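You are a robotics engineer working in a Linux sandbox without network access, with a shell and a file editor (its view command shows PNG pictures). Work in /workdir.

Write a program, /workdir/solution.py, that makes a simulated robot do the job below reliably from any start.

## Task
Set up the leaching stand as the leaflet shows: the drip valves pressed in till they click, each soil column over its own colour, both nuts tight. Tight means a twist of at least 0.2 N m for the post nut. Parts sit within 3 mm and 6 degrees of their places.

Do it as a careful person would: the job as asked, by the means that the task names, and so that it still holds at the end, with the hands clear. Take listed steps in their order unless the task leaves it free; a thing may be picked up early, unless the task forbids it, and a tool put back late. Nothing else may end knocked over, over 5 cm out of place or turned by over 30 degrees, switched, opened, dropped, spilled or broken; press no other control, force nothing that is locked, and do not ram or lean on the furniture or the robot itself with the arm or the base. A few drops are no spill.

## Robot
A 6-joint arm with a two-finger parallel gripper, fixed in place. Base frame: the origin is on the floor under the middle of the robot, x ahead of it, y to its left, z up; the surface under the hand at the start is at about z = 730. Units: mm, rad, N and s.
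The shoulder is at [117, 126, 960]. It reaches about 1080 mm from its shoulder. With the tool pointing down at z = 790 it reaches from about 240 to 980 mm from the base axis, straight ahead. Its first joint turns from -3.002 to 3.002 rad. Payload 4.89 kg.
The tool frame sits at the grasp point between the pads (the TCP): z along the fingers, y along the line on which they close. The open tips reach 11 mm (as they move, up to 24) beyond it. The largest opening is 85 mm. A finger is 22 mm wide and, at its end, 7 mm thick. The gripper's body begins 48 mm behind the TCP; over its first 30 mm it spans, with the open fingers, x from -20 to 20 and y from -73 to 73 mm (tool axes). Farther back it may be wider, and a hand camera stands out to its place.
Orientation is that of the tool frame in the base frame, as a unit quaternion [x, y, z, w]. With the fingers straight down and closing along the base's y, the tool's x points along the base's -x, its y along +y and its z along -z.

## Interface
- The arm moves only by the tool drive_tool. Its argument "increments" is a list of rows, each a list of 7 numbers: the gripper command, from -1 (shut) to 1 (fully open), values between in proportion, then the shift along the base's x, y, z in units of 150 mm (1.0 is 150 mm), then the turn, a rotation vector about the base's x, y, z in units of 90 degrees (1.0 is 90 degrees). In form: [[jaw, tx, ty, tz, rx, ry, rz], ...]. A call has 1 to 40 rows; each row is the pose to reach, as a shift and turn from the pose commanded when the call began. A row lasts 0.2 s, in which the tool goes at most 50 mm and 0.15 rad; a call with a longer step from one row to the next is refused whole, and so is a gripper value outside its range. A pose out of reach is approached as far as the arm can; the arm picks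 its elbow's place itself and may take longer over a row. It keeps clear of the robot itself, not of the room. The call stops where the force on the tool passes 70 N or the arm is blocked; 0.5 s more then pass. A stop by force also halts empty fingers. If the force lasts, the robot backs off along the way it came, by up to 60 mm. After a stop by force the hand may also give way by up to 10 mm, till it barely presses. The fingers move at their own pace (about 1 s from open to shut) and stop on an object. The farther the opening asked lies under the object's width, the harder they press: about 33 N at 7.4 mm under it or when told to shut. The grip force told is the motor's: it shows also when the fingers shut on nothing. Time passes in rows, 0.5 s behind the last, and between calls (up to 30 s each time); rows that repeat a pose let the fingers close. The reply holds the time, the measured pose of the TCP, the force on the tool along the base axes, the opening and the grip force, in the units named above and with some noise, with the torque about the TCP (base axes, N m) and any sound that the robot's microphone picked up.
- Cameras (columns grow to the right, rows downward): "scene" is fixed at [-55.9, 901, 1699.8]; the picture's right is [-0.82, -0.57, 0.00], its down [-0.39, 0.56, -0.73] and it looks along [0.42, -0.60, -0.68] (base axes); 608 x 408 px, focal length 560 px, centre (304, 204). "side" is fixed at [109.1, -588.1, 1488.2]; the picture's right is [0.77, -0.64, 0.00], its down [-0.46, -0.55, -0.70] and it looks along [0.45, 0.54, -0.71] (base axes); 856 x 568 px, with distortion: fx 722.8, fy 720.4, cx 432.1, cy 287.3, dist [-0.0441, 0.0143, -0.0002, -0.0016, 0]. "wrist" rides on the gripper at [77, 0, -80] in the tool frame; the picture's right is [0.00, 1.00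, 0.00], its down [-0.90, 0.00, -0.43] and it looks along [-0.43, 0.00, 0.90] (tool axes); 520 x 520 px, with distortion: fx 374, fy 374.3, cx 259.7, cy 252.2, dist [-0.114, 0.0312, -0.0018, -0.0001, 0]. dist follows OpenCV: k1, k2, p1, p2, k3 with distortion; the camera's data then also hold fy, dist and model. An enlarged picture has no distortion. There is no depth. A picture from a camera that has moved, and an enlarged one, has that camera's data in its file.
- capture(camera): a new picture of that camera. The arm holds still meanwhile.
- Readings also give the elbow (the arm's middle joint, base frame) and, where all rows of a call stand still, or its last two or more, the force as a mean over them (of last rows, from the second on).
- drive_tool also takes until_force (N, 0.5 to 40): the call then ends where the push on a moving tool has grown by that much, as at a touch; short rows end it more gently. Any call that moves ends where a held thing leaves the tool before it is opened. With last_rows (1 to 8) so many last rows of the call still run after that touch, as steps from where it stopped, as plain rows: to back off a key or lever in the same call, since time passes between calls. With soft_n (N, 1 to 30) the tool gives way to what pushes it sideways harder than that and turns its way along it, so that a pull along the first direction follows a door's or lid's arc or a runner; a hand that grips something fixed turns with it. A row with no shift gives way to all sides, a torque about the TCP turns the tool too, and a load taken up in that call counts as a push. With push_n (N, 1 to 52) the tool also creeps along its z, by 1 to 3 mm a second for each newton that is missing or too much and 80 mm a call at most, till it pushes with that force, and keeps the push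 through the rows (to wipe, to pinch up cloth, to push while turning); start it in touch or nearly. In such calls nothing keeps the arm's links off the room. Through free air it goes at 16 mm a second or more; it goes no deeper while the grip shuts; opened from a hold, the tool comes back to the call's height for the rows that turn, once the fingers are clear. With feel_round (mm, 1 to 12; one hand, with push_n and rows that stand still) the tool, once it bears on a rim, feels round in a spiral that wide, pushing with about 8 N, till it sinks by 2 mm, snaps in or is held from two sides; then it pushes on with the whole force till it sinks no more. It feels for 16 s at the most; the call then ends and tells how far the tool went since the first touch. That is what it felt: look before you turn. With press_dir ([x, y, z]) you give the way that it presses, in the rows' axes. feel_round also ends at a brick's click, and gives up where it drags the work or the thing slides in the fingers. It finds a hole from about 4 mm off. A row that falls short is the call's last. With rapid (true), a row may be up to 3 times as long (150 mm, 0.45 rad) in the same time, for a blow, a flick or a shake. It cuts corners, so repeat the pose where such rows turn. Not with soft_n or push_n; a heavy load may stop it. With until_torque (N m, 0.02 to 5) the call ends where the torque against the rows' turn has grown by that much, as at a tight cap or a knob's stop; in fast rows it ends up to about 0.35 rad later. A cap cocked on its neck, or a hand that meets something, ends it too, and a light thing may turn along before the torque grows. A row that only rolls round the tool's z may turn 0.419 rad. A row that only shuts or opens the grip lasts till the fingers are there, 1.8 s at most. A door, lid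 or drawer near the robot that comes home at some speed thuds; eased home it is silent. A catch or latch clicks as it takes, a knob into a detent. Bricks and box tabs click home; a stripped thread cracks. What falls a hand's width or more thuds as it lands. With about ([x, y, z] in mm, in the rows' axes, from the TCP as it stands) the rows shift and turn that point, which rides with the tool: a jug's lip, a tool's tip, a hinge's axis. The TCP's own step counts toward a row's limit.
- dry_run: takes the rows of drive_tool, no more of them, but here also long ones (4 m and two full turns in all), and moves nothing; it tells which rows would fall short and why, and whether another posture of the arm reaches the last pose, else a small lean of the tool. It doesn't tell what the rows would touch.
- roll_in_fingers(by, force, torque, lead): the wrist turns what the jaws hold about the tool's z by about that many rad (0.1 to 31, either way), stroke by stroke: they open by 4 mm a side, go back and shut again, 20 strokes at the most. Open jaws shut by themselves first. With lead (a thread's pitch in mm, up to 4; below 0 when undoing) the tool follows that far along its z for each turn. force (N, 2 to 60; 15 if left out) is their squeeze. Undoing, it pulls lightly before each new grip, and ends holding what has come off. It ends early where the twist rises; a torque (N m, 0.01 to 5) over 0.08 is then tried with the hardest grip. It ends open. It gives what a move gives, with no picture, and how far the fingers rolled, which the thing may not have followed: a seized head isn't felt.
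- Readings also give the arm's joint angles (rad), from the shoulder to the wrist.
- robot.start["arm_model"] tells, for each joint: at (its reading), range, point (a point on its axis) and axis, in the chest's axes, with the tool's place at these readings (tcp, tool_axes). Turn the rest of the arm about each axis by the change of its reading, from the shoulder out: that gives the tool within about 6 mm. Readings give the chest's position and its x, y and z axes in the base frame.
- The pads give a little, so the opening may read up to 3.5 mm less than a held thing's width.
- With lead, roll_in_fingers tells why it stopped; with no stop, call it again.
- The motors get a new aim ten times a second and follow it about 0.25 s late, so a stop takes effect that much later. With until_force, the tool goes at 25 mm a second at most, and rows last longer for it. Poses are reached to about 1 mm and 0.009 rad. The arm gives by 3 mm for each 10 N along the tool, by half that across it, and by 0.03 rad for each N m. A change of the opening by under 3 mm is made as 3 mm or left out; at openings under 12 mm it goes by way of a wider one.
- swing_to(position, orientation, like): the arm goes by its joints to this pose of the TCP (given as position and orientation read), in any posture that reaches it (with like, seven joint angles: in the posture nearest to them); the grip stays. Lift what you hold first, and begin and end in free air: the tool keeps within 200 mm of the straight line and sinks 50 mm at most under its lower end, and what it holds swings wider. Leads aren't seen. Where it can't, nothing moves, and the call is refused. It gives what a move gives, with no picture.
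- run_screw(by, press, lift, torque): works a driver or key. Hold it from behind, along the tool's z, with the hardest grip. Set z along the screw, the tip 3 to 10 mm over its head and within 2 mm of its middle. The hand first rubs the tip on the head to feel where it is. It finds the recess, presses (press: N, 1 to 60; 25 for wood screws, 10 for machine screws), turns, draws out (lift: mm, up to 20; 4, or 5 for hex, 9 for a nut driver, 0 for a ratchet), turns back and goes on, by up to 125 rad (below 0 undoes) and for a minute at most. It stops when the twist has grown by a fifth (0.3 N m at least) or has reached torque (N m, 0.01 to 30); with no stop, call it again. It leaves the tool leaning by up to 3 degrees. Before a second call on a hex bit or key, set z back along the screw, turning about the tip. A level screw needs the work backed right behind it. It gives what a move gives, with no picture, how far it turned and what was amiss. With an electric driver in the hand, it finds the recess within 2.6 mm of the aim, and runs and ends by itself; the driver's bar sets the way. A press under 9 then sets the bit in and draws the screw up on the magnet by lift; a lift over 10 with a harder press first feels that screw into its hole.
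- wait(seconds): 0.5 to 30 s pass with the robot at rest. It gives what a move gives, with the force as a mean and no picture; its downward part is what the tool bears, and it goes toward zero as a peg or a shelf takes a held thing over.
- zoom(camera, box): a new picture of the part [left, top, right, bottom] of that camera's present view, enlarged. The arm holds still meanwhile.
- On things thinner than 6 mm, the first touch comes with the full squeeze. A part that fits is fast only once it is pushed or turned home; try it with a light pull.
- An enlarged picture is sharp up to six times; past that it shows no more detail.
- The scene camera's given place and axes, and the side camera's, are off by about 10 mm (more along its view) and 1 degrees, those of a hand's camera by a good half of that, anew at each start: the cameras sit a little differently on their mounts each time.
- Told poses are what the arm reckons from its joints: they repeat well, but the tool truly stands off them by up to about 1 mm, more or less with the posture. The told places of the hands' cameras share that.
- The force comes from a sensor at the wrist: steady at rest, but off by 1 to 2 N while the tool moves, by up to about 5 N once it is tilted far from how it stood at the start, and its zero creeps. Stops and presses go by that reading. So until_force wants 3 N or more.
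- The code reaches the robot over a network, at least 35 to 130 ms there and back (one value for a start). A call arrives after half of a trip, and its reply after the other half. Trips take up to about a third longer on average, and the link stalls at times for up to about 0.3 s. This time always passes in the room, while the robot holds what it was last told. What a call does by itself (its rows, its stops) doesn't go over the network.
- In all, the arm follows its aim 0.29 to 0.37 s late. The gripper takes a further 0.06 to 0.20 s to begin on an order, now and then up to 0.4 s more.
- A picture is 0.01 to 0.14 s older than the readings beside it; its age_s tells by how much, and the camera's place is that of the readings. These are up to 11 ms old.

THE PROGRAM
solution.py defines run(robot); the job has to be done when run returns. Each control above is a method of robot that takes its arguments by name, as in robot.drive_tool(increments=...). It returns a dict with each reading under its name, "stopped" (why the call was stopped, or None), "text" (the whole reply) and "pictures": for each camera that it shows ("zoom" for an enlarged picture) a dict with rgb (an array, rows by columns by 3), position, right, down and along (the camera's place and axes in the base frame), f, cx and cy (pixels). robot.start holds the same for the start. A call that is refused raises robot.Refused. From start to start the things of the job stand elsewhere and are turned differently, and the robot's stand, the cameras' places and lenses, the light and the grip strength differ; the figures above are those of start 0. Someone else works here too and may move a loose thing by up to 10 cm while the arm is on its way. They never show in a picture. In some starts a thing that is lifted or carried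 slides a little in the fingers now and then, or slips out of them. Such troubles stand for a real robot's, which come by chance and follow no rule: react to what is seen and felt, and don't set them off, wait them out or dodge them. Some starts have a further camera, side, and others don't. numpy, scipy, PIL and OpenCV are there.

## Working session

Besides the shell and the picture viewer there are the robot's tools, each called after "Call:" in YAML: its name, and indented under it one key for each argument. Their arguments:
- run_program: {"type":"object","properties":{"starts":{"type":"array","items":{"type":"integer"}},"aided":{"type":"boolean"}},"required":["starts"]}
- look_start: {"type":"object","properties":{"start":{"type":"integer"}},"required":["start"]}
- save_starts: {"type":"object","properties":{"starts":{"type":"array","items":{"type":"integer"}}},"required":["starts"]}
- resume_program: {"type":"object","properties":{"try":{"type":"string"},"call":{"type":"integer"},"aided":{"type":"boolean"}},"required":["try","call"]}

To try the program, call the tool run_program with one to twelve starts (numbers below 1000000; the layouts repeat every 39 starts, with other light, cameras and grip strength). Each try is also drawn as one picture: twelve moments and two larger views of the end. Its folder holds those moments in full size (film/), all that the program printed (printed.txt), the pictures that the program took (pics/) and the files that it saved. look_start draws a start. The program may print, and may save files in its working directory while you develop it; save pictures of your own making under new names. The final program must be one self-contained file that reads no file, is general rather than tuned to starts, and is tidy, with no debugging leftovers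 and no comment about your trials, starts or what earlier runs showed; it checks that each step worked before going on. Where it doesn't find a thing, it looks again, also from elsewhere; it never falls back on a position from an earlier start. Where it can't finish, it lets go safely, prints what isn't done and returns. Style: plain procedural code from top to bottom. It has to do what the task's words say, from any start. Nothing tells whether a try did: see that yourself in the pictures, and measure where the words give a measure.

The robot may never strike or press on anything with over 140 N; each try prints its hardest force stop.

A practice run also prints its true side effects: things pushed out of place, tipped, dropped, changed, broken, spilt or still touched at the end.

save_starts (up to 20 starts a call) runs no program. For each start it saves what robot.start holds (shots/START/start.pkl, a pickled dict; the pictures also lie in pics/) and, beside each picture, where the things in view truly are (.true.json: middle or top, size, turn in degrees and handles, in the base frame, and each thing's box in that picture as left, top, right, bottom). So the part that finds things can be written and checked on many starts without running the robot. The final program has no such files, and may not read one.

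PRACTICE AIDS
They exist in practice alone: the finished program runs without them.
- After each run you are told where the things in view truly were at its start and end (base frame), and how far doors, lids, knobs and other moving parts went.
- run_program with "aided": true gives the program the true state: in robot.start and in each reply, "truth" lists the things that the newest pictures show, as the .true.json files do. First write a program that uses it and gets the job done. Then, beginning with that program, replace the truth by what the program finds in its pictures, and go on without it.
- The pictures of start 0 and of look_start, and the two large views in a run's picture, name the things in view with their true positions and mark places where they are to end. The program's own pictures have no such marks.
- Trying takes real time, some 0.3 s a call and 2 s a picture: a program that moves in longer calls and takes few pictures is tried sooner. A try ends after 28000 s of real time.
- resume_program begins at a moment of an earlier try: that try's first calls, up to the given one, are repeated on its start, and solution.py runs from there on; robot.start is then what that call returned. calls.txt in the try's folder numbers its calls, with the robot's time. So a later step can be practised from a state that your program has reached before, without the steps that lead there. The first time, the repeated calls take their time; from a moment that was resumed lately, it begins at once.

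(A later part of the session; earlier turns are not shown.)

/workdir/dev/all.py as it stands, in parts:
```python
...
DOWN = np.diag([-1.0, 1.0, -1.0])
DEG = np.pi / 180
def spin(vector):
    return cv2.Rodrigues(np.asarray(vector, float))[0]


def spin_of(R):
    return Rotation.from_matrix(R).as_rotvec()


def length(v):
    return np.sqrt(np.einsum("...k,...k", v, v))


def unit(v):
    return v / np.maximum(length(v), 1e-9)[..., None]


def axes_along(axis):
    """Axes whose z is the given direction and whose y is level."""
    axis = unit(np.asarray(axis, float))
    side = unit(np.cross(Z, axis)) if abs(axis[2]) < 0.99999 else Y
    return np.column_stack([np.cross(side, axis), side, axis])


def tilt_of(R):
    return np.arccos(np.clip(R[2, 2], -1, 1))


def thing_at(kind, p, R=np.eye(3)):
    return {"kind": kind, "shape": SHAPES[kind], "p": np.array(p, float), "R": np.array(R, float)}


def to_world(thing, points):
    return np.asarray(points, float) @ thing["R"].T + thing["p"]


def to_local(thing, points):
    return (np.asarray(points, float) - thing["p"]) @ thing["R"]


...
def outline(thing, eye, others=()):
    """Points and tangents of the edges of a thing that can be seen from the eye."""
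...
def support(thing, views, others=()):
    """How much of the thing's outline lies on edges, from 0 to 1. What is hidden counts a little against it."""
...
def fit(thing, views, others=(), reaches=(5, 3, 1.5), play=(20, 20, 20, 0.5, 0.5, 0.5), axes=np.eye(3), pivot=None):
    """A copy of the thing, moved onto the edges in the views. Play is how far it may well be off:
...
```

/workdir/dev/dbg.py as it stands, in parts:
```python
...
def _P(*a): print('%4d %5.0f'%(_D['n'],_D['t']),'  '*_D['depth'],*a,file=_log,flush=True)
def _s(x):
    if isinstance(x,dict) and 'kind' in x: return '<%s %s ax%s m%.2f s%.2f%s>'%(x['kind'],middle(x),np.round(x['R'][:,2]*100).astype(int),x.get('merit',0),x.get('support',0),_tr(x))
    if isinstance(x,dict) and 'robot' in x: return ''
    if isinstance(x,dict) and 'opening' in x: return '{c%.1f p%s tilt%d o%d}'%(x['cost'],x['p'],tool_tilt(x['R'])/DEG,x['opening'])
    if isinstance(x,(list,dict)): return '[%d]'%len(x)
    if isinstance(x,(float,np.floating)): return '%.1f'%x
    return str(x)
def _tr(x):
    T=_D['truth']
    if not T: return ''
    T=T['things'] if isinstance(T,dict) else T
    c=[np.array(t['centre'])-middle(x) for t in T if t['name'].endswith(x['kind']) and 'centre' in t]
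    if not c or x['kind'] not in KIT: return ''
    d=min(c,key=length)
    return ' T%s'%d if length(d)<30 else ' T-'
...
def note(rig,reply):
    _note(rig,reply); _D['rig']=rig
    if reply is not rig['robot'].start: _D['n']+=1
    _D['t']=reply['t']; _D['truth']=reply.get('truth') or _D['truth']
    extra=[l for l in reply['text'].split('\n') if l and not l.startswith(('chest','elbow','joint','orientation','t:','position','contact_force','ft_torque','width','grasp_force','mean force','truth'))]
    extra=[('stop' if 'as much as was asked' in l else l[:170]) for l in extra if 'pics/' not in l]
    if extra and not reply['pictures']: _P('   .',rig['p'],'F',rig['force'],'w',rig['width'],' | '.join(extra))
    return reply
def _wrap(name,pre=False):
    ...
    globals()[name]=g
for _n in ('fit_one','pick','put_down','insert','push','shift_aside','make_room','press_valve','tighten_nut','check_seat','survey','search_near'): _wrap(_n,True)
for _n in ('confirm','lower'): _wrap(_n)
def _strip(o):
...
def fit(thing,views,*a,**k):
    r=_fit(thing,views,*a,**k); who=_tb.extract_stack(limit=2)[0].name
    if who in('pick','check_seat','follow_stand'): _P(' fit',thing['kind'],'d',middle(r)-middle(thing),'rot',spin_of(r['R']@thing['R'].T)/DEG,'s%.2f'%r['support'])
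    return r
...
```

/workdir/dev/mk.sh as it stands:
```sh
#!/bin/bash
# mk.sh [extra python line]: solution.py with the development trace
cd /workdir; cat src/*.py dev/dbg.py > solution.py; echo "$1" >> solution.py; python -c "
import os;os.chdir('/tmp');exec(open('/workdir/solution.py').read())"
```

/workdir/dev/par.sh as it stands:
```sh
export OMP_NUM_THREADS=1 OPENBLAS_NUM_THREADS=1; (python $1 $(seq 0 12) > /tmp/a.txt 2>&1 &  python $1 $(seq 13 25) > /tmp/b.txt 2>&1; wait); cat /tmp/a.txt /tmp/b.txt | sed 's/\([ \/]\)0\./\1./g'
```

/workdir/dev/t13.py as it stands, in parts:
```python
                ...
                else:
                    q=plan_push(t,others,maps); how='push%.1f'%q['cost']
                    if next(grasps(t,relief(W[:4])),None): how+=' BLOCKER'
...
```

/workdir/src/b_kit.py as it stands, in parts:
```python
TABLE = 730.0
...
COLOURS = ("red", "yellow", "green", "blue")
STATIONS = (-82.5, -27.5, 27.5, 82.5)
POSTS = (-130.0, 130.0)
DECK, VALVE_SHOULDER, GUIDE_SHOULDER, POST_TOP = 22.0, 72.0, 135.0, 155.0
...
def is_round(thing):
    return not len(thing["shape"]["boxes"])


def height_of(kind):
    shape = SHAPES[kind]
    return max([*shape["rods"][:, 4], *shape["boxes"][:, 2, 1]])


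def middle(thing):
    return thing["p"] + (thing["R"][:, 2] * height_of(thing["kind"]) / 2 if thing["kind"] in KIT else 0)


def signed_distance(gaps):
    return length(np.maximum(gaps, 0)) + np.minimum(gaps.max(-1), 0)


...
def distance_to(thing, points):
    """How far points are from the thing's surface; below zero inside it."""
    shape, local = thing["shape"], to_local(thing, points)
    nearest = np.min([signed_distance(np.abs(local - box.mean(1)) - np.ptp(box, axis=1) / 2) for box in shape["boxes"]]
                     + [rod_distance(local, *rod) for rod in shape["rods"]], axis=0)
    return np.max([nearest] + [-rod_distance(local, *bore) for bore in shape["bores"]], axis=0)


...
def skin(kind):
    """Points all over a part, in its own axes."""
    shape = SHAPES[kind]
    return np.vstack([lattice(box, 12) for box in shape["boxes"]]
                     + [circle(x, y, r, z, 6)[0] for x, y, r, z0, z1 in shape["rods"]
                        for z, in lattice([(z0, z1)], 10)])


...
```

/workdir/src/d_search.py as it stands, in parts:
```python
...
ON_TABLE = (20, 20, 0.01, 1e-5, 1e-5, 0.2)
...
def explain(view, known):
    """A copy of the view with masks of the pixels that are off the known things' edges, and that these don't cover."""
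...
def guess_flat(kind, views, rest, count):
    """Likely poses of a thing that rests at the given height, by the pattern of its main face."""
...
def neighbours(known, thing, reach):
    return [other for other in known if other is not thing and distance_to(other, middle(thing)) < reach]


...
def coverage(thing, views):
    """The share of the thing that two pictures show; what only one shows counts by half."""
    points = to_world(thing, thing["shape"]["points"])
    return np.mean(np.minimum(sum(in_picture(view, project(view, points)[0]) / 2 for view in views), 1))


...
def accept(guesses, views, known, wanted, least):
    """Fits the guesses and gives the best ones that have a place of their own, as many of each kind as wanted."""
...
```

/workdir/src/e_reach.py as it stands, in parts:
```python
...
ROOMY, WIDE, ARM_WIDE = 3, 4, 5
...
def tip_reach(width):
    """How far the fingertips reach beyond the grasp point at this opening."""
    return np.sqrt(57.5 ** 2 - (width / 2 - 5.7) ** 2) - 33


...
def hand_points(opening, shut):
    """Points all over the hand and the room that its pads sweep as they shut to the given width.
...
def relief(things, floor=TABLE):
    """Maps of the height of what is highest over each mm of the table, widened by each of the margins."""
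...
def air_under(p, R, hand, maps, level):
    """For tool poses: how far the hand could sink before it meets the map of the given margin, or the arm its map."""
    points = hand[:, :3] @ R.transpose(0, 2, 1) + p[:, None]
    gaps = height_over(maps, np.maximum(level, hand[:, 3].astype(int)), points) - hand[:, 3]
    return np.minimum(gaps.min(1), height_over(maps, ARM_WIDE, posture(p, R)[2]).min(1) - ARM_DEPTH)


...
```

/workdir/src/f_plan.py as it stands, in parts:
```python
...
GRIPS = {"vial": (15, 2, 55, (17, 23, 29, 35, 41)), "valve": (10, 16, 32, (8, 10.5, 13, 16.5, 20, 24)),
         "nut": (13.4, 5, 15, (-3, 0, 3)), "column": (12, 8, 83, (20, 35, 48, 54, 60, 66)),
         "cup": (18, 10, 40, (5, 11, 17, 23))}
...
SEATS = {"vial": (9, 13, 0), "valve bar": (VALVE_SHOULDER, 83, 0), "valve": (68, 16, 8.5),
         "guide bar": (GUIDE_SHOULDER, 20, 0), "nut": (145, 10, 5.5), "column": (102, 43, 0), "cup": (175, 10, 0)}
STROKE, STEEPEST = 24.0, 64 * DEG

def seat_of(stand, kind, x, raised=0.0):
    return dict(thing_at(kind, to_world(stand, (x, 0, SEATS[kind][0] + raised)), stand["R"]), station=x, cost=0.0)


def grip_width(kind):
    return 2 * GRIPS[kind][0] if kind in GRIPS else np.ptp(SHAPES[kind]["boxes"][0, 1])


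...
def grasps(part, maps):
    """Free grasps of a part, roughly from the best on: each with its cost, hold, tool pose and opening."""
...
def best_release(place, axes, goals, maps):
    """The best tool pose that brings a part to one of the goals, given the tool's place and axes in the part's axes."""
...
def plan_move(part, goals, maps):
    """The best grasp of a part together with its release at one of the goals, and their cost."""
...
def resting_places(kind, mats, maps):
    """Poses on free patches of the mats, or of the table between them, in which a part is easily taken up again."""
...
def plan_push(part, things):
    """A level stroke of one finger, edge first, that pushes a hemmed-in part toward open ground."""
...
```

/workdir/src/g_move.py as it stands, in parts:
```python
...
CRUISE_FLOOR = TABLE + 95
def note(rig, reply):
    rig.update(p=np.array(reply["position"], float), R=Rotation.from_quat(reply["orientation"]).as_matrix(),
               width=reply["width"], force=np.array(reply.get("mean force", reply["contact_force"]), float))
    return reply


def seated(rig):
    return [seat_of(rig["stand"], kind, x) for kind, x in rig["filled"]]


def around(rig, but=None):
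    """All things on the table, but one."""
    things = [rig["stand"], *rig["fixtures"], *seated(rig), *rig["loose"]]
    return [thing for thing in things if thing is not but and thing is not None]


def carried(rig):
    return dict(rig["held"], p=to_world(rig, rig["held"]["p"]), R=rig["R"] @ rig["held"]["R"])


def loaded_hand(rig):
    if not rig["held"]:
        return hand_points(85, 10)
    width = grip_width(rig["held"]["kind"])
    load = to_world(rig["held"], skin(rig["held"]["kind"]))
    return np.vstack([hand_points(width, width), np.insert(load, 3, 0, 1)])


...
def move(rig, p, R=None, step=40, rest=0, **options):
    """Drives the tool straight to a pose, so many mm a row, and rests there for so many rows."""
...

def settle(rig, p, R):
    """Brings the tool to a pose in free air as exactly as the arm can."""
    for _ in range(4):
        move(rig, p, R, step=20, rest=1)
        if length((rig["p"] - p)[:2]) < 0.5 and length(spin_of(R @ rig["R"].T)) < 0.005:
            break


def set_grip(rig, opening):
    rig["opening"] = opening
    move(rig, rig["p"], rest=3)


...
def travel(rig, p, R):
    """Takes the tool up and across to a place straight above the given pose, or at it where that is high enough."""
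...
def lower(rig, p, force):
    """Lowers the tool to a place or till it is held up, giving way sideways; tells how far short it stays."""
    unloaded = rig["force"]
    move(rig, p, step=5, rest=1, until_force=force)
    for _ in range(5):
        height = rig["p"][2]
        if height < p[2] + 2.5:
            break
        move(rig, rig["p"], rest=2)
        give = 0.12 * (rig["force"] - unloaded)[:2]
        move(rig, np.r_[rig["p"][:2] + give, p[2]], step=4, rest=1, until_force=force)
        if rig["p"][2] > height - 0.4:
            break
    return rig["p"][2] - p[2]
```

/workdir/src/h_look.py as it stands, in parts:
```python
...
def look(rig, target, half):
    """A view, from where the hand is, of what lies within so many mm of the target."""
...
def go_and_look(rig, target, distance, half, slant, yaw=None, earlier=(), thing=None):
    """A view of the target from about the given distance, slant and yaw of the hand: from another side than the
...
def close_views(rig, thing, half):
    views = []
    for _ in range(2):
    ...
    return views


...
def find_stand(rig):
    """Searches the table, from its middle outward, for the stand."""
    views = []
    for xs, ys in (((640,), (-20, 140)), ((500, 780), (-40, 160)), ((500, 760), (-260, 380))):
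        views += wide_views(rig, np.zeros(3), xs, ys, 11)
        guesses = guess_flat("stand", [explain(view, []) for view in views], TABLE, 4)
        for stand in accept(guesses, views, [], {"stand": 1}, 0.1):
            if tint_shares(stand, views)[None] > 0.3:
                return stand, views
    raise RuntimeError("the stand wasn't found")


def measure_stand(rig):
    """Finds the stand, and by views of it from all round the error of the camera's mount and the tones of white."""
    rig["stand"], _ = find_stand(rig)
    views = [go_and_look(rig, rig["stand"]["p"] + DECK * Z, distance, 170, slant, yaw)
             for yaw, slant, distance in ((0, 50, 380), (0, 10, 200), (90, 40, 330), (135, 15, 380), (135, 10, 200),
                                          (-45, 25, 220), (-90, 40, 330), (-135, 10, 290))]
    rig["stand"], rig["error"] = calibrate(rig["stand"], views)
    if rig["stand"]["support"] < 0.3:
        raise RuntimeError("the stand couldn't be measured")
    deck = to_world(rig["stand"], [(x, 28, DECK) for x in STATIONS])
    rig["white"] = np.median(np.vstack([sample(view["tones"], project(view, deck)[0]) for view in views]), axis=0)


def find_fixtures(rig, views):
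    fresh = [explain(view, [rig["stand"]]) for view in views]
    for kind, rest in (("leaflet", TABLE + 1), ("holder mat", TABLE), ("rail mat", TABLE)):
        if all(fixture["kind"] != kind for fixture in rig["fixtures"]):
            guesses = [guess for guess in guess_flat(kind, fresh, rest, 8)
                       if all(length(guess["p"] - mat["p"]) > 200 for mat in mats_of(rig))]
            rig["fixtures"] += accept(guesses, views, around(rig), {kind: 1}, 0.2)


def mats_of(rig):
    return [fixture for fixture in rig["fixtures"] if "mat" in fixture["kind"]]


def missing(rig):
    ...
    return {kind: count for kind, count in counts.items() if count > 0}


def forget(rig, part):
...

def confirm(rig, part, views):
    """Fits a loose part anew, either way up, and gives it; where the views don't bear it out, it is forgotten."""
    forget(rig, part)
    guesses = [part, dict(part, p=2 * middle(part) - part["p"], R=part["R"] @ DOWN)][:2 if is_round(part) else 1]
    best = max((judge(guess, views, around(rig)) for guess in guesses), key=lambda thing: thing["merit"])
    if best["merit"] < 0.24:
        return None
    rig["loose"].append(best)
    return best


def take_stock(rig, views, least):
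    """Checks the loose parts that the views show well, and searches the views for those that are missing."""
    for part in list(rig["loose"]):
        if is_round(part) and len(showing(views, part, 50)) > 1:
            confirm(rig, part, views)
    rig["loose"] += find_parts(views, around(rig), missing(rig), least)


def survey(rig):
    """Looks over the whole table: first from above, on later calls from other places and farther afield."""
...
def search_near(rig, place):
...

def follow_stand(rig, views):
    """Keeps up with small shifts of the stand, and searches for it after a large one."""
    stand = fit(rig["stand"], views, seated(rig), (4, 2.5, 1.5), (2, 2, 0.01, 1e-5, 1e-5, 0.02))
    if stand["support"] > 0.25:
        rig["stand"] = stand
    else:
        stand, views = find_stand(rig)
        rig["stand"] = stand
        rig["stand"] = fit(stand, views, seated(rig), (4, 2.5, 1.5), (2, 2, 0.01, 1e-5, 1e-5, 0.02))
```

```bash
cd /workdir && python - <<'EOF'
def sub(f,a,b,n=1):
    s=open(f).read(); assert s.count(a)>=1,(f,a); open(f,'w').write(s.replace(a,b) if n==0 else s.replace(a,b,n))
def cut(f,a,b,new):
    s=open(f).read(); i=s.index(a); j=s.index(b,i) if b else len(s); open(f,'w').write(s[:i]+new+s[j:])
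cut('src/g_move.py','def settle','def set_grip','''def settle(rig, p, R):
    """Brings the tool to a pose in free air as exactly as the arm can; tells whether the way was free."""
    for _ in range(4):
        if move(rig, p, R, step=5, rest=1, until_force=10)["stopped"]:
            return False
        if length((rig["p"] - p)[:2]) < 0.5 and length(spin_of(R @ rig["R"].T)) < 0.005:
            break
    return length(rig["p"] - p) < 3


''')
sub('src/g_move.py','move(rig, p, step=5, rest=1, until_force=force)','move(rig, p, step=1.5, rest=1, until_force=force)')
sub('src/g_move.py','p[2]], step=4, rest=1','p[2]], step=1.5, rest=1')
sub('src/g_move.py','''    for _ in range(5):
        height = rig["p"][2]
        if height < p[2] + 2.5:''','''    for _ in range(6):
        height = rig["p"][2]
        if height < p[2] + 2.5:''')

cut('src/h_look.py','def find_fixtures','def mats_of','''def relocate_stand(rig):
    """Measures the stand anew, and searches for it if it has gone."""
    for lost in (False, True):
        rig["stand"] = find_stand(rig) if lost else rig["stand"]
        views = [go_and_look(rig, rig["stand"]["p"] + DECK * Z, 330, 175, slant, yaw)
                 for yaw, slant in ((90, 30), (0, 35), (0, 5), (-90, 30))]
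        stand = fit(rig["stand"], views, seated(rig), (7, 4, 2.5, 1.5, 1.2), ON_TABLE)
        if stand["support"] > 0.28:
            rig["stand"] = stand
            return


def find_fixtures(rig, views):
    fresh = [explain(view, [rig["stand"]]) for view in views]
    for kind, rest in (("leaflet", TABLE + 1), ("holder mat", TABLE), ("rail mat", TABLE)):
        former = [fixture for fixture in rig["fixtures"] if fixture["kind"] == kind]
        rig["fixtures"] = [fixture for fixture in rig["fixtures"] if fixture["kind"] != kind]
        guesses = [guess for guess in guess_flat(kind, fresh, rest, 8)
                   if all(length(guess["p"] - mat["p"]) > 200 for mat in mats_of(rig) if "mat" in kind)]
        rig["fixtures"] += accept(former + guesses, views, around(rig), {kind: 1}, 0.2) or former


def follow_mats(rig, views):
    """Keeps up with mats that have slid, and with the parts that ride on them."""
    for mat in mats_of(rig):
        slid = fit(mat, views, around(rig, mat), (14, 9, 5, 3, 1.5), ON_TABLE)
        if slid["support"] > max(0.35, support(mat, views, around(rig, mat)) + 0.12) and coverage(mat, views) > 0.3:
            for part in rig["loose"]:
                if (np.abs(to_local(mat, middle(part))) < mat["shape"]["boxes"][0, :, 1])[:2].all():
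                    part.update(p=to_world(slid, to_local(mat, part["p"])), R=slid["R"] @ mat["R"].T @ part["R"])
            mat.update(slid)


''')
sub('src/h_look.py','                return stand, views\n','                return stand\n')
sub('src/h_look.py','rig["stand"], _ = find_stand(rig)','rig["stand"] = find_stand(rig)')
sub('src/h_look.py','''those that are missing."""
''','''those that are missing."""
    follow_mats(rig, views)
''')
cut('src/h_look.py','def follow_stand',None,'''def look_at_seat(rig, kind, x):
    """The part of the kind that is in or near a seat, as it sits; None if there is none."""
    seat = seat_of(rig["stand"], kind, x)
    views = close_views(rig, seat, 90 if is_round(seat) else 160)
    guesses = [seat, seat_of(rig["stand"], kind, x, 7), turned_over(seat)][:3 if kind in ("vial", "nut") else 2]
    play = (3, 3, 5, 0.1, 0.1, 0.01) if is_round(seat) else (3, 3, 5, 0.002, 0.02, 0.02)
    fits = [fit(guess, views, around(rig), (5, 2.5, 1.5), play, seat["R"]) for guess in guesses]
    part = max(fits, key=lambda part: part["support"] + 0.04 * (part is fits[0]))
    return part if part["support"] > 0.28 else None


''')
sub('src/h_look.py','''    guesses = [part, dict(part, p=2 * middle(part) - part["p"], R=part["R"] @ DOWN)][:2 if is_round(part) else 1]''','''    guesses = [part, turned_over(part)] if is_round(part) else [part]''')
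sub('src/b_kit.py','''def signed_distance''','''def turned_over(part):
    return dict(part, p=2 * middle(part) - part["p"], R=part["R"] @ DOWN)


def signed_distance''')
sub('src/f_plan.py','STROKE, STEEPEST','''HOSTS = {"vial": "stand", "valve bar": "stand", "valve": "valve bar", "guide bar": "valve bar", "nut": "guide bar",
         "column": "guide bar", "cup": "column"}
STROKE, STEEPEST''')
EOF
cat > src/i_job.py <<'EOF'
# ---------------------------------------------------------------- handling parts

def holding(rig):
    return rig["held"] is not None and abs(rig["width"] - grip_width(rig["held"]["kind"]) + 1) < 3.5


def withdraw(rig):
    """Lifts the empty hand straight up, clear of all things, and opens it."""
    rig["held"] = None
    air = air_under(rig["p"][None], rig["R"][None], loaded_hand(rig), relief(around(rig), CRUISE_FLOOR), ROOMY)[0]
    move(rig, rig["p"] + max(10 - air, 1) * Z, step=15)
    rig["opening"] = 85


def let_go(rig, opening):
    set_grip(rig, opening)
    withdraw(rig)


def between_pads(rig, part):
    """The part in the tool's axes, as the shutting pads centre and square it."""
    axes = rig["R"].T @ part["R"]
    along = unit(axes[:, 2] * (1, 0, 1))
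    across = Y if axes[1, 1] > 0 else -Y
    centre = to_local(rig, middle(part)) * (1, 0, 1)
    return dict(part, p=centre - along * height_of(part["kind"]) / 2,
                R=np.column_stack([np.cross(across, along), across, along]))


def still_there(rig, part):
    """Whether a look from where the hand is bears out the part's pose, as far as the part isn't hidden."""
    view, others = look(rig, middle(part), 60 if is_round(part) else 150), neighbours(around(rig), part, 70)
    if len(outline(part, view["eye"], others + view["veils"])[0]) < 0.4 * len(outline(part, view["eye"])[0]):
        return True
    seen = fit(part, [view], others, (3, 1.5), (3, 3, 0.05, 0.002, 0.002, 0.1))
    return seen["support"] > 0.22 and length(middle(seen) - middle(part)) < 3


def pick(rig, part, grasp):
    """Takes up a part and tells whether the hand holds it; if not, looks what has become of it."""
    p, R = grasp["p"], grasp["R"]
    rig["opening"] = grasp["opening"]
    if travel(rig, p, R):
        top = to_world(part, skin(part["kind"]))[:, 2].max()
        above = np.r_[p[:2], min(max(top + 38, p[2] + 15), rig["p"][2])]
        if settle(rig, above, R) and still_there(rig, part) and lower(rig, p, 6) < 3:
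            rig["held"] = dict(between_pads(rig, part), taken_at=(part["p"], part["R"]), failed=[])
            set_grip(rig, 0)
            if holding(rig):
                forget(rig, part)
                move(rig, rig["p"] + 25 * Z, step=6)
                return True
    part["failed"] = [*part.get("failed", ()), (p, R)]
    let_go(rig, grasp["opening"])
    search_near(rig, part["p"])
    return False


def look_at_load(rig):
    """Measures how the held part sits in the fingers; a small change of its distance is beyond one picture.
    Gives the view, trued up sideways by that part."""
    part = carried(rig)
    view = look(rig, (middle(part) + part["p"]) / 2, 65 if is_round(part) else 150)
    play = (4, 2, 4, 0.01, 0.02 if part["kind"] == "nut" else 0.15, 0.005)
    fits = [fit(dict(part, p=part["p"] + rig["R"] @ (x, 0, z)), [view], around(rig), (4, 2.5, 1.5, 1), play, rig["R"])
            for x, z in product((0, -5, 5), (0, -5, 5, 10))]
    best = max(fits, key=lambda thing: thing["support"] - 0.006 * length(thing["p"] - part["p"]))
    if best["support"] > 0.2:
        shift, sight = middle(best) - middle(part), unit(middle(part) - view["eye"])
        best["p"] = best["p"] - (length(shift) < 3) * (shift @ sight) * sight
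        view["eye"] = view["eye"] - (shift @ rig["R"][:, 1]) * rig["R"][:, 1]
        rig["held"] = between_pads(rig, best)
    return dict(view, veils=view["veils"] + [carried(rig)])


def suited(rig, release, shift=0):
    """The release, with the tool pose that it takes as the held part now sits."""
    goal = dict(release["goal"], p=release["goal"]["p"] + shift)
    R = spin(np.cross(release["R"] @ rig["held"]["R"][:, 2], goal["R"][:, 2])) @ release["R"]
    return dict(release, goal=goal, p=goal["p"] - R @ rig["held"]["p"], R=R)


def bring(rig, goals):
    """Carries the held part to above the best of the goals, and gives the release."""
    maps = relief(around(rig))
    for _ in range(3):
        release = best_release(to_local(rig["held"], 0 * Z), rig["held"]["R"].T, goals, maps)
        if release["cost"] == np.inf or not travel(rig, release["p"], release["R"]) or not holding(rig):
            return None
        move(rig, rig["p"], rest=1)
        look_at_load(rig)
        if length(suited(rig, release)["p"] - release["p"]) < 4:
            break
    return suited(rig, release)


def put_down(rig):
    """Sets the held part down on free ground, or else where it was taken from."""
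    kind = rig["held"]["kind"]
    goals = resting_places(kind, mats_of(rig), relief(around(rig)))
    release = bring(rig, goals + [dict(thing_at(kind, *rig["held"]["taken_at"]), cost=30)])
    if release:
        settle(rig, release["p"] + 15 * Z, release["R"])
    if holding(rig):
        lower(rig, np.r_[rig["p"][:2], release["p"][2] - 8 if release else TABLE], 4)
        rig["loose"].append(carried(rig))
    let_go(rig, grip_width(kind) + 12)


def insert(rig, release):
    """Aims the held part at its seat by one picture of both and lowers it, feeling for the hole where it meets
    the rim. Tells whether it is seen to be in."""
    kind, things = rig["held"]["kind"], around(rig)
    hover = (SEATS[kind][1] - SEATS[kind][2] + 7) * Z
    if not settle(rig, release["p"] + hover, release["R"]):
        return False
    view, seat = look_at_load(rig), release["goal"]["p"]
    host = min((thing for thing in things if thing["kind"] == HOSTS[kind]), key=lambda thing: length(thing["p"] - seat))
    seen = fit(host, [view], [thing for thing in things if thing is not host], (3.5, 2, 1.2),
               (2, 2, 1e-3, 1e-6, 1e-6, 1e-6), axes_along(seat + hover - view["eye"]))
    release = suited(rig, release, (seen["p"] - host["p"]) * (kind in GRIPS))
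    p, R = release["p"], release["R"]
    if seen["support"] < 0.18 or not settle(rig, p + hover, R):
        return False
    short = lower(rig, p - 2 * Z, 5) - 2
    if short > 1.5 and holding(rig):
        move(rig, rig["p"], rest=2, push_n=8, feel_round=4, press_dir=[0, 0, -1])
        short = lower(rig, np.r_[rig["p"][:2], p[2] - 2], 6) - 2
    if short > 2.5 or not holding(rig):
        return False
    look_at_load(rig)
    return length(carried(rig)["p"] - release["goal"]["p"]) < 6 and tilt_of(carried(rig)["R"]) < 8 * DEG


def push(rig, part, stroke):
    rig["opening"] = stroke["opening"]
    p, R = stroke["p"], stroke["R"]
    if travel(rig, p, R) and settle(rig, p + 40 * Z, R) and lower(rig, p, 5) < 4:
        move(rig, rig["p"] + (STROKE + 4) * stroke["way"], step=1.5, until_force=3.5)
        move(rig, rig["p"] - 3 * stroke["way"])
    withdraw(rig)
    part["failed"] = [*part.get("failed", ()), (p, R)]
    search_near(rig, part["p"])


def shift_aside(rig, part):
    """Moves a part to free ground, where it lies handier; tells whether there was a way to try it."""
    maps = relief(around(rig, part))
    plan = plan_move(part, resting_places(part["kind"], mats_of(rig), maps), maps)
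    if plan["cost"] < np.inf and pick(rig, part, plan["grasp"]):
        put_down(rig)
    return plan["cost"] < np.inf


def make_room(rig, part):
    """For a part that can't go straight to its seat: moves it, pushes it out, or moves away what hinders either."""
    if shift_aside(rig, part):
        return
    fixed = [rig["stand"], *rig["fixtures"], *seated(rig)]
    ideal = next(grasps(part, relief(fixed)), None) or plan_push(part, fixed)
    stroke = plan_push(part, around(rig, part))
    if ideal["cost"] < np.inf and ("way" not in ideal or stroke["cost"] > ideal["cost"] + 2.5):
        needed = np.vstack([to_world(ideal, hand_points(ideal["opening"], 10)[:, :3]),
                            to_world(part, skin(part["kind"])) + STROKE * ideal.get("way", 0)])
        for other in sorted(neighbours(rig["loose"], part, 110), key=lambda other: distance_to(other, needed).min())[:3]:
            other = confirm(rig, other, close_views(rig, other, 80)) if is_round(other) else None
            if other and shift_aside(rig, other):
                return
    if stroke["cost"] < np.inf:
        push(rig, part, stroke)


def hand_over(rig, kind, x, height):
    """Takes the hand to above a seat; gives the best upright tool pose at the given height over it."""
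    release = best_release(height * Z, DOWN, [seat_of(rig["stand"], kind, x)], relief(around(rig)))
    arrived = release["cost"] < np.inf and travel(rig, release["p"], release["R"])
    return release["p"] if arrived and settle(rig, release["p"] + 22 * Z, release["R"]) else None


def press_valve(rig, x):
    """Presses a valve down with the shut fingertips till it clicks; tells whether it is home."""
    rig["opening"] = 0
    p = hand_over(rig, "valve", x, height_of("valve") + tip_reach(0))
    if p is None:
        return False
    unloaded = rig["force"][2]
    clicked = "heard" in move(rig, p - 2 * Z, step=2, until_force=6)["text"]
    for _ in range(25):
        if rig["force"][2] - unloaded > (12 if clicked else 54) or not -2.5 < rig["p"][2] - p[2] < 13:
            break
        clicked |= "heard" in move(rig, rig["p"] - 1.5 * Z, rest=2)["text"]
    return abs(rig["p"][2] - p[2]) < (2.5 if clicked else 1.5)


def tighten_nut(rig, x):
    """Runs a nut down its post till the twist is reached; tells whether it was."""
    rig["opening"] = grip_width("nut") + 14
    p = hand_over(rig, "nut", x, tip_reach(grip_width("nut")) + 4)
    if p is None or lower(rig, p + 4.5 * Z, 6) > 3:
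        return False
    for _ in range(5):
        reply = note(rig, rig["robot"].roll_in_fingers(by=31, force=15, torque=0.35, lead=1))
        if reply["stopped"] or rig["p"][2] < p[2] - 3:
            break
    return "torque" in (reply["stopped"] or "")


def finish_seat(rig, kind, x):
    """Presses or tightens a part that was left on its seat, and looks whether it sits there. If so, it is booked as
    fitted; if not, it counts as loose again."""
    for _ in range(3):
        fast = press_valve(rig, x) if kind == "valve" else tighten_nut(rig, x) if kind == "nut" else True
        withdraw(rig)
        part = look_at_seat(rig, kind, x)
        if not part or length((part["p"] - seat_of(rig["stand"], kind, x)["p"])[:2]) > 2.5:
            relocate_stand(rig)
            part = look_at_seat(rig, kind, x)
        if not part:
            search_near(rig, seat_of(rig["stand"], kind, x)["p"])
            return
        off = middle(part) - middle(seat_of(rig["stand"], kind, x))
        if length(off[:2]) > 3 or tilt_of(part["R"]) > 6 * DEG:
            break
        if fast and off[2] < 2:
            rig["filled"].append((kind, x))
            return
    rig["loose"].append(part)


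# ---------------------------------------------------------------- the job

STEPS = (("vial", STATIONS), ("valve bar", (0.0,)), ("valve", STATIONS), ("guide bar", (0.0,)), ("nut", POSTS),
         ("column", STATIONS), ("cup", STATIONS))


def seats_for(rig, part, places):
    if part["kind"] == "column":
        places = [x for x in places if COLOURS[STATIONS.index(x)] == part.get("colour")]
    return [seat_of(rig["stand"], part["kind"], x, SEATS[part["kind"]][2]) for x in places]


def plan_for(rig, part, places):
    return plan_move(part, seats_for(rig, part, places), relief(around(rig, part)))


def deliver(rig, places):
    """Puts the held part into one of the empty places. Failing that it is set down, or searched for if it fell."""
    for attempt in range(4):
        release = bring(rig, seats_for(rig, rig["held"], places)) if holding(rig) else None
        if not release:
            break
        if insert(rig, release):
            let_go(rig, release["opening"])
            finish_seat(rig, release["goal"]["kind"], release["goal"]["station"])
            return
        if holding(rig) and attempt % 2 == 0:
            relocate_stand(rig)
    if holding(rig):
        put_down(rig)
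    else:
        withdraw(rig)
        search_near(rig, rig["p"])


def fit_one(rig, kind, places):
    """One attempt to bring a part of the kind to one of the empty places."""
    parts = [part for part in rig["loose"] if part["kind"] == kind]
    if not parts:
        taken = [x for x in places if look_at_seat(rig, kind, x)]
        return finish_seat(rig, kind, taken[0]) if taken else survey(rig)
    guess = min(parts, key=lambda part: (plan_for(rig, part, places)["cost"], -len(part.get("failed", ())) % 3))
    part = confirm(rig, guess, close_views(rig, guess, 80 if is_round(guess) else 160))
    if not part:
        return search_near(rig, guess["p"])
    plan = plan_for(rig, part, places)
    if plan["cost"] == np.inf:
        make_room(rig, part)
    elif pick(rig, part, plan["grasp"]):
        deliver(rig, places)


def assemble(rig):
    measure_stand(rig)
    survey(rig)
    if len(rig["fixtures"]) < 3:
        survey(rig)
    if len(rig["fixtures"]) < 3:
        raise RuntimeError("the leaflet or a mat wasn't found")
    for kind, places in STEPS:
        for _ in range(10 + 5 * len(places)):
            empty = [x for x in places if (kind, x) not in rig["filled"]]
            if empty and rig["surveys"] < 8:
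                fit_one(rig, kind, empty)
        if any((kind, x) not in rig["filled"] for x in places):
            raise RuntimeError(f"a {kind} couldn't be found or fitted")


def run(robot):
    rig = {"robot": robot, "opening": 85, "error": np.zeros(6), "white": np.array([5.1, 0, 0]), "stand": None,
           "fixtures": [], "loose": [], "filled": [], "held": None, "surveys": 0}
    note(rig, robot.start)
    try:
        assemble(rig)
        print("The stand is set up.")
    except (RuntimeError, robot.Refused) as trouble:
        undone = [kind for kind, places in STEPS for x in places if (kind, x) not in rig["filled"]]
        print(f"Stopped: {trouble}. Not fitted: {', '.join(undone)}.")
        if holding(rig):
            put_down(rig)
    withdraw(rig)
    travel(rig, np.array([400.0, 0.0, 1080.0]), DOWN)
EOF
sed -i 's/, -len(part.get("failed", ())) % 3))/)/; s/key=lambda part: (plan_for(rig, part, places)\["cost"\])/key=lambda part: plan_for(rig, part, places)["cost"])/' src/i_job.py; grep -n "guess = min" src/i_job.py
sed -i 's/plan_push(t,others,maps)/plan_push(t,others); q0=plan_push(t,W[:4])/; s/how=.push%.1f.%q\[.cost.\]/how="push%.1f(%.1f)"%(q["cost"],q0["cost"])/' dev/t13.py; cd dev; time bash par.sh t13.py
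```

```text
271:    guess = min(parts, key=lambda part: plan_for(rig, part, places)["cost"])
0: [vial [743 344 743] relay0.6/5.0 1s] [valve [ 646 -277  747] push0.5(0.2) 1s] [valve [ 523 -213  747] relay1.3/3.7 2s] 11
1: [vial [731 256 744] relay0.6/5.2 1s] [valve [ 441 -206  746] relay0.6/4.2 0s] [valve [ 641 -292  746] pushinf(-1.0) 1s] 9
2: [vial [717 243 743] relay0.6/4.5 3s] [valve [ 733 -193  747] relay1.5/3.8 1s] [cup [ 948 -103  746] relay0.6/3.9 1s] 11
3: [valve [ 734 -292  747] push-2.2(-2.2) 1s] [cup [ 777 -462  747] relay0.7/3.3 3s] 11
4: [vial [488 137 745] relay0.6/5.4 3s] [vial [627 138 744] relay0.6/5.0 3s] [valve [ 527 -327  747] relay1.9/3.9 1s] [valve [ 635 -404  746] push-2.3(-3.3) 2s] 16
5: [valve [ 561 -181  747] relay0.8/3.7 2s] [valve [ 790 -141  740] push-2.2(-2.5) BLOCKER 1s] [valve [ 714 -253  747] push-1.7(-1.7) 1s] 11
6: [valve [ 497 -302  746] push-4.3(-5.9) BLOCKER 3s] [valve [ 528 -290  747] relay3.0/3.5 0s] [valve [ 682 -311  746] push-0.7(-1.3) 1s] [valve [ 757 -347  745] relay0.9/3.6 2s] [cup [ 788 -183  747] push0.2(-1.1) BLOCKER 2s] 19
7: [vial [735 380 744] relay0.6/4.0 2s] (valve 5.7/31 1.9/59) [valve [410 -53 747] push-4.0(-6.0) BLOCKER 3s] [valve [ 625 -181  747] push-3.2(-4.2) 2s] [cup [511   2 747] relay0.6/3.4 1s] 17
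8: [vial [881 272 743] pushinf(-5.4) BLOCKER 1s] [vial [777 139 743] relay0.7/5.2 1s] [valve [ 812 -435  739] relay2.2/3.8 1s] [valve [ 533 -342  738] push-1.4(-1.4) 1s] [valve [ 524 -270  738] relay2.8/3.6 1s] [column [ 909 -297  740] relay2.6/3.7 0s] 13
9: [valve [ 848 -331  746] push-3.8(-3.8) 1s] [valve [ 680 -245  746] push1.2(-4.6) BLOCKER 1s] [valve [ 646 -188  746] relay1.3/4.0 1s] [column [843 -71 740] relay2.3/4.1 1s] 14
10: [valve [ 484 -254  747] push-2.1(-2.8) 1s] [valve [ 425 -196  747] relay1.2/3.7 1s] [valve [ 494 -405  746] relay0.6/3.7 1s] 11
11: [vial [621 303 743] relay0.7/4.9 2s] [valve [705 -57 747] relay0.9/4.6 0s] 11
12: [valve [ 683 -231  747] push-3.5(-5.0) 1s] [valve [ 600 -260  747] relay4.3/4.5 0s] [valve [ 631 -257  747] relay1.2/4.4 1s] [valve [890 -94 738] relay6.6/4.5 0s] 9
13: [valve [ 682 -392  746] push-0.9(-0.9) 2s] 11
14: [valve [ 699 -165  747] relay0.6/3.7 2s] [valve [ 622 -353  747] push-3.9(-3.9) 2s] [valve [ 648 -155  747] push-3.0(-3.1) 2s] 15
15: [vial [708 239 744] relay0.6/3.9 3s] [vial [802 259 743] relay0.6/3.9 3s] [valve [ 881 -316  738] relay3.0/3.9 0s] [valve [ 859 -166  740] relay4.4/4.1 0s] [valve [ 741 -157  747] relay0.6/3.9 1s] 16
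16: [valve [ 641 -241  747] relay0.8/3.8 1s] [valve [ 483 -268  746] relay1.2/3.7 2s] [valve [ 667 -188  747] push-0.3(-1.9) 1s] [valve [ 715 -159  746] push1.4(-1.4) 2s] 16
17: [vial [314 -35 747] relay1.0/5.0 1s] [valve [ 560 -190  747] relay5.1/4.0 0s] [valve [ 608 -278  747] relay0.6/4.0 1s] [valve [ 656 -343  747] relay0.6/4.0 2s] [valve [ 671 -171  739] push1.2(1.2) BLOCKER 2s] [cup [ 793 -308  747] relay0.6/3.4 2s] 19
18: [vial [745 175 744] relay0.6/5.4 3s] [vial [476 117 743] relay0.6/5.4 0s] [valve [ 779 -303  747] relay6.1/4.3 0s] [valve [ 825 -349  738] relay2.5/4.3 1s] [valve [ 716 -245  747] relay1.4/4.4 0s] 11
19: [vial [827 358 744] relay0.7/4.7 0s] [valve [747 -50 738] relay4.1/3.8 0s] [valve [542 -71 740] relay4.1/5.4 0s] [cup [ 844 -158  746] relay0.6/3.3 2s] 9
20: [vial [486 236 743] relay0.6/4.8 3s] (valve 6.0/31 1.9/59) [valve [ 424 -281  746] relay0.6/3.9 2s] [valve [ 620 -213  747] relay0.8/4.0 0s] [nut [ 676 -198  745] push-0.9(-0.9) 1s] 13
21: [vial [800 252 744] relay0.6/4.8 3s] [valve [ 885 -132  746] push0.1(0.1) 2s] [valve [ 936 -259  739] push-2.4(-5.0) BLOCKER 2s] [valve [886 -53 739] push-0.8(-1.5) 2s] 16
22: [valve [ 765 -340  746] pushinf(-1.7) 1s] [valve [ 521 -178  746] relay0.7/3.8 2s] [valve [ 712 -282  747] push-1.4(-2.5) 1s] 13
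23: [vial [456 297 743] relay0.6/4.5 3s] [valve [ 668 -113  746] relay1.4/3.8 0s] [valve [ 742 -254  746] push-1.6(-1.6) 1s] 13
24: [vial [390 203 744] relay0.7/4.1 2s] [valve [ 501 -246  747] push-2.1(-4.1) 1s] [valve [ 613 -217  747] relay1.1/3.8 0s] [valve [ 682 -228  746] push-0.4(-0.4) 1s] 11
25: [vial [702 171 744] relay0.6/4.5 2s] (valve 5.5/32 1.9/59) [valve [ 634 -329  747] push-3.8(-4.3) 1s] [valve [ 807 -213  741] relay2.8/4.5 0s] [valve [ 726 -273  747] push-3.1(-3.7) 1s] [column [ 740 -480  740] relay0.7/3.7 2s] 14
real	3m4.470s
user	5m38.597s
sys	0m12.091s
```

```bash
cd /workdir && cat > dev/ed.py <<'EOF'
def sub(f,a,b,n=1):
    s=open(f).read(); assert s.count(a)>=1,(f,a); open(f,'w').write(s.replace(a,b) if n==0 else s.replace(a,b,n))
def cut(f,a,b,new):
    s=open(f).read(); i=s.index(a); j=s.index(b,i) if b else len(s); open(f,'w').write(s[:i]+new+s[j:])
EOF
python - <<'EOF'
exec(open('dev/ed.py').read())
for f in ('src/g_move.py','src/h_look.py','src/i_job.py'): sub(f,'relief(around(rig), CRUISE_FLOOR)','skyline(rig)',0)
sub('src/g_move.py','def carried(rig):','''def skyline(rig):
    """The maps that the hand cruises over; they allow for parts in all the seats that are being filled."""
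    return relief(around(rig) + [seat_of(rig["stand"], kind, x, SEATS[kind][2]) for kind, x in rig["due"]], CRUISE_FLOOR)


def carried(rig):''')
sub('src/i_job.py','''    for kind, places in STEPS:
        for _ in range(10''','''    for kind, places in STEPS:
        rig["due"] = [(kind, x) for x in places]
        for _ in range(10''')
sub('src/i_job.py','"filled": [], "held"','"due": [], "filled": [], "held"')
sub('dev/dbg.py',"'check_seat','survey','search_near')","'finish_seat','survey','search_near','relocate_stand')")
sub('dev/dbg.py',"if who in('pick','check_seat','follow_stand')","if who in('insert','relocate_stand') or who=='still_there' and (r['support']<.35 or length(middle(r)-middle(thing))>1.5) or who=='follow_mats' and length(r['p']-thing['p'])>2")
sub('dev/dbg.py',"for _n in ('confirm','lower'): _wrap(_n)","""_confirm=confirm
def confirm(rig,part,views):
    r=_confirm(rig,part,views)
    if len(views)==2 or not r: _P('confirm',_s(r) if r else 'LOST '+_s(part))
    return r
_lower=lower
def lower(rig,p,force):
    r=_lower(rig,p,force)
    if r>2.5: _P('lower short %.1f'%r,p)
    return r
_settle=settle
def settle(rig,p,R):
    r=_settle(rig,p,R)
    if not r: _P('SETTLE FAILED',p,rig['p'])
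    return r
_las=look_at_seat
def look_at_seat(rig,kind,x):
    r=_las(rig,kind,x); _P('seat',kind,x,*((r['p']-seat_of(rig['stand'],kind,x)['p'],'tilt %.1f s%.2f'%(tilt_of(r['R'])/DEG,r['support']),_tr(r)) if r else ('EMPTY',))); return r""")
sub('dev/dbg.py',"'mean force','truth'))","'mean force','truth','stops so far','hardest press'))")
EOF
bash dev/mk.sh; df -h /workdir | tail -1; du -sh runs/017_start8
```

```text
/dev/vda        252G  3.9G   78G   5% /
152M	runs/017_start8
```

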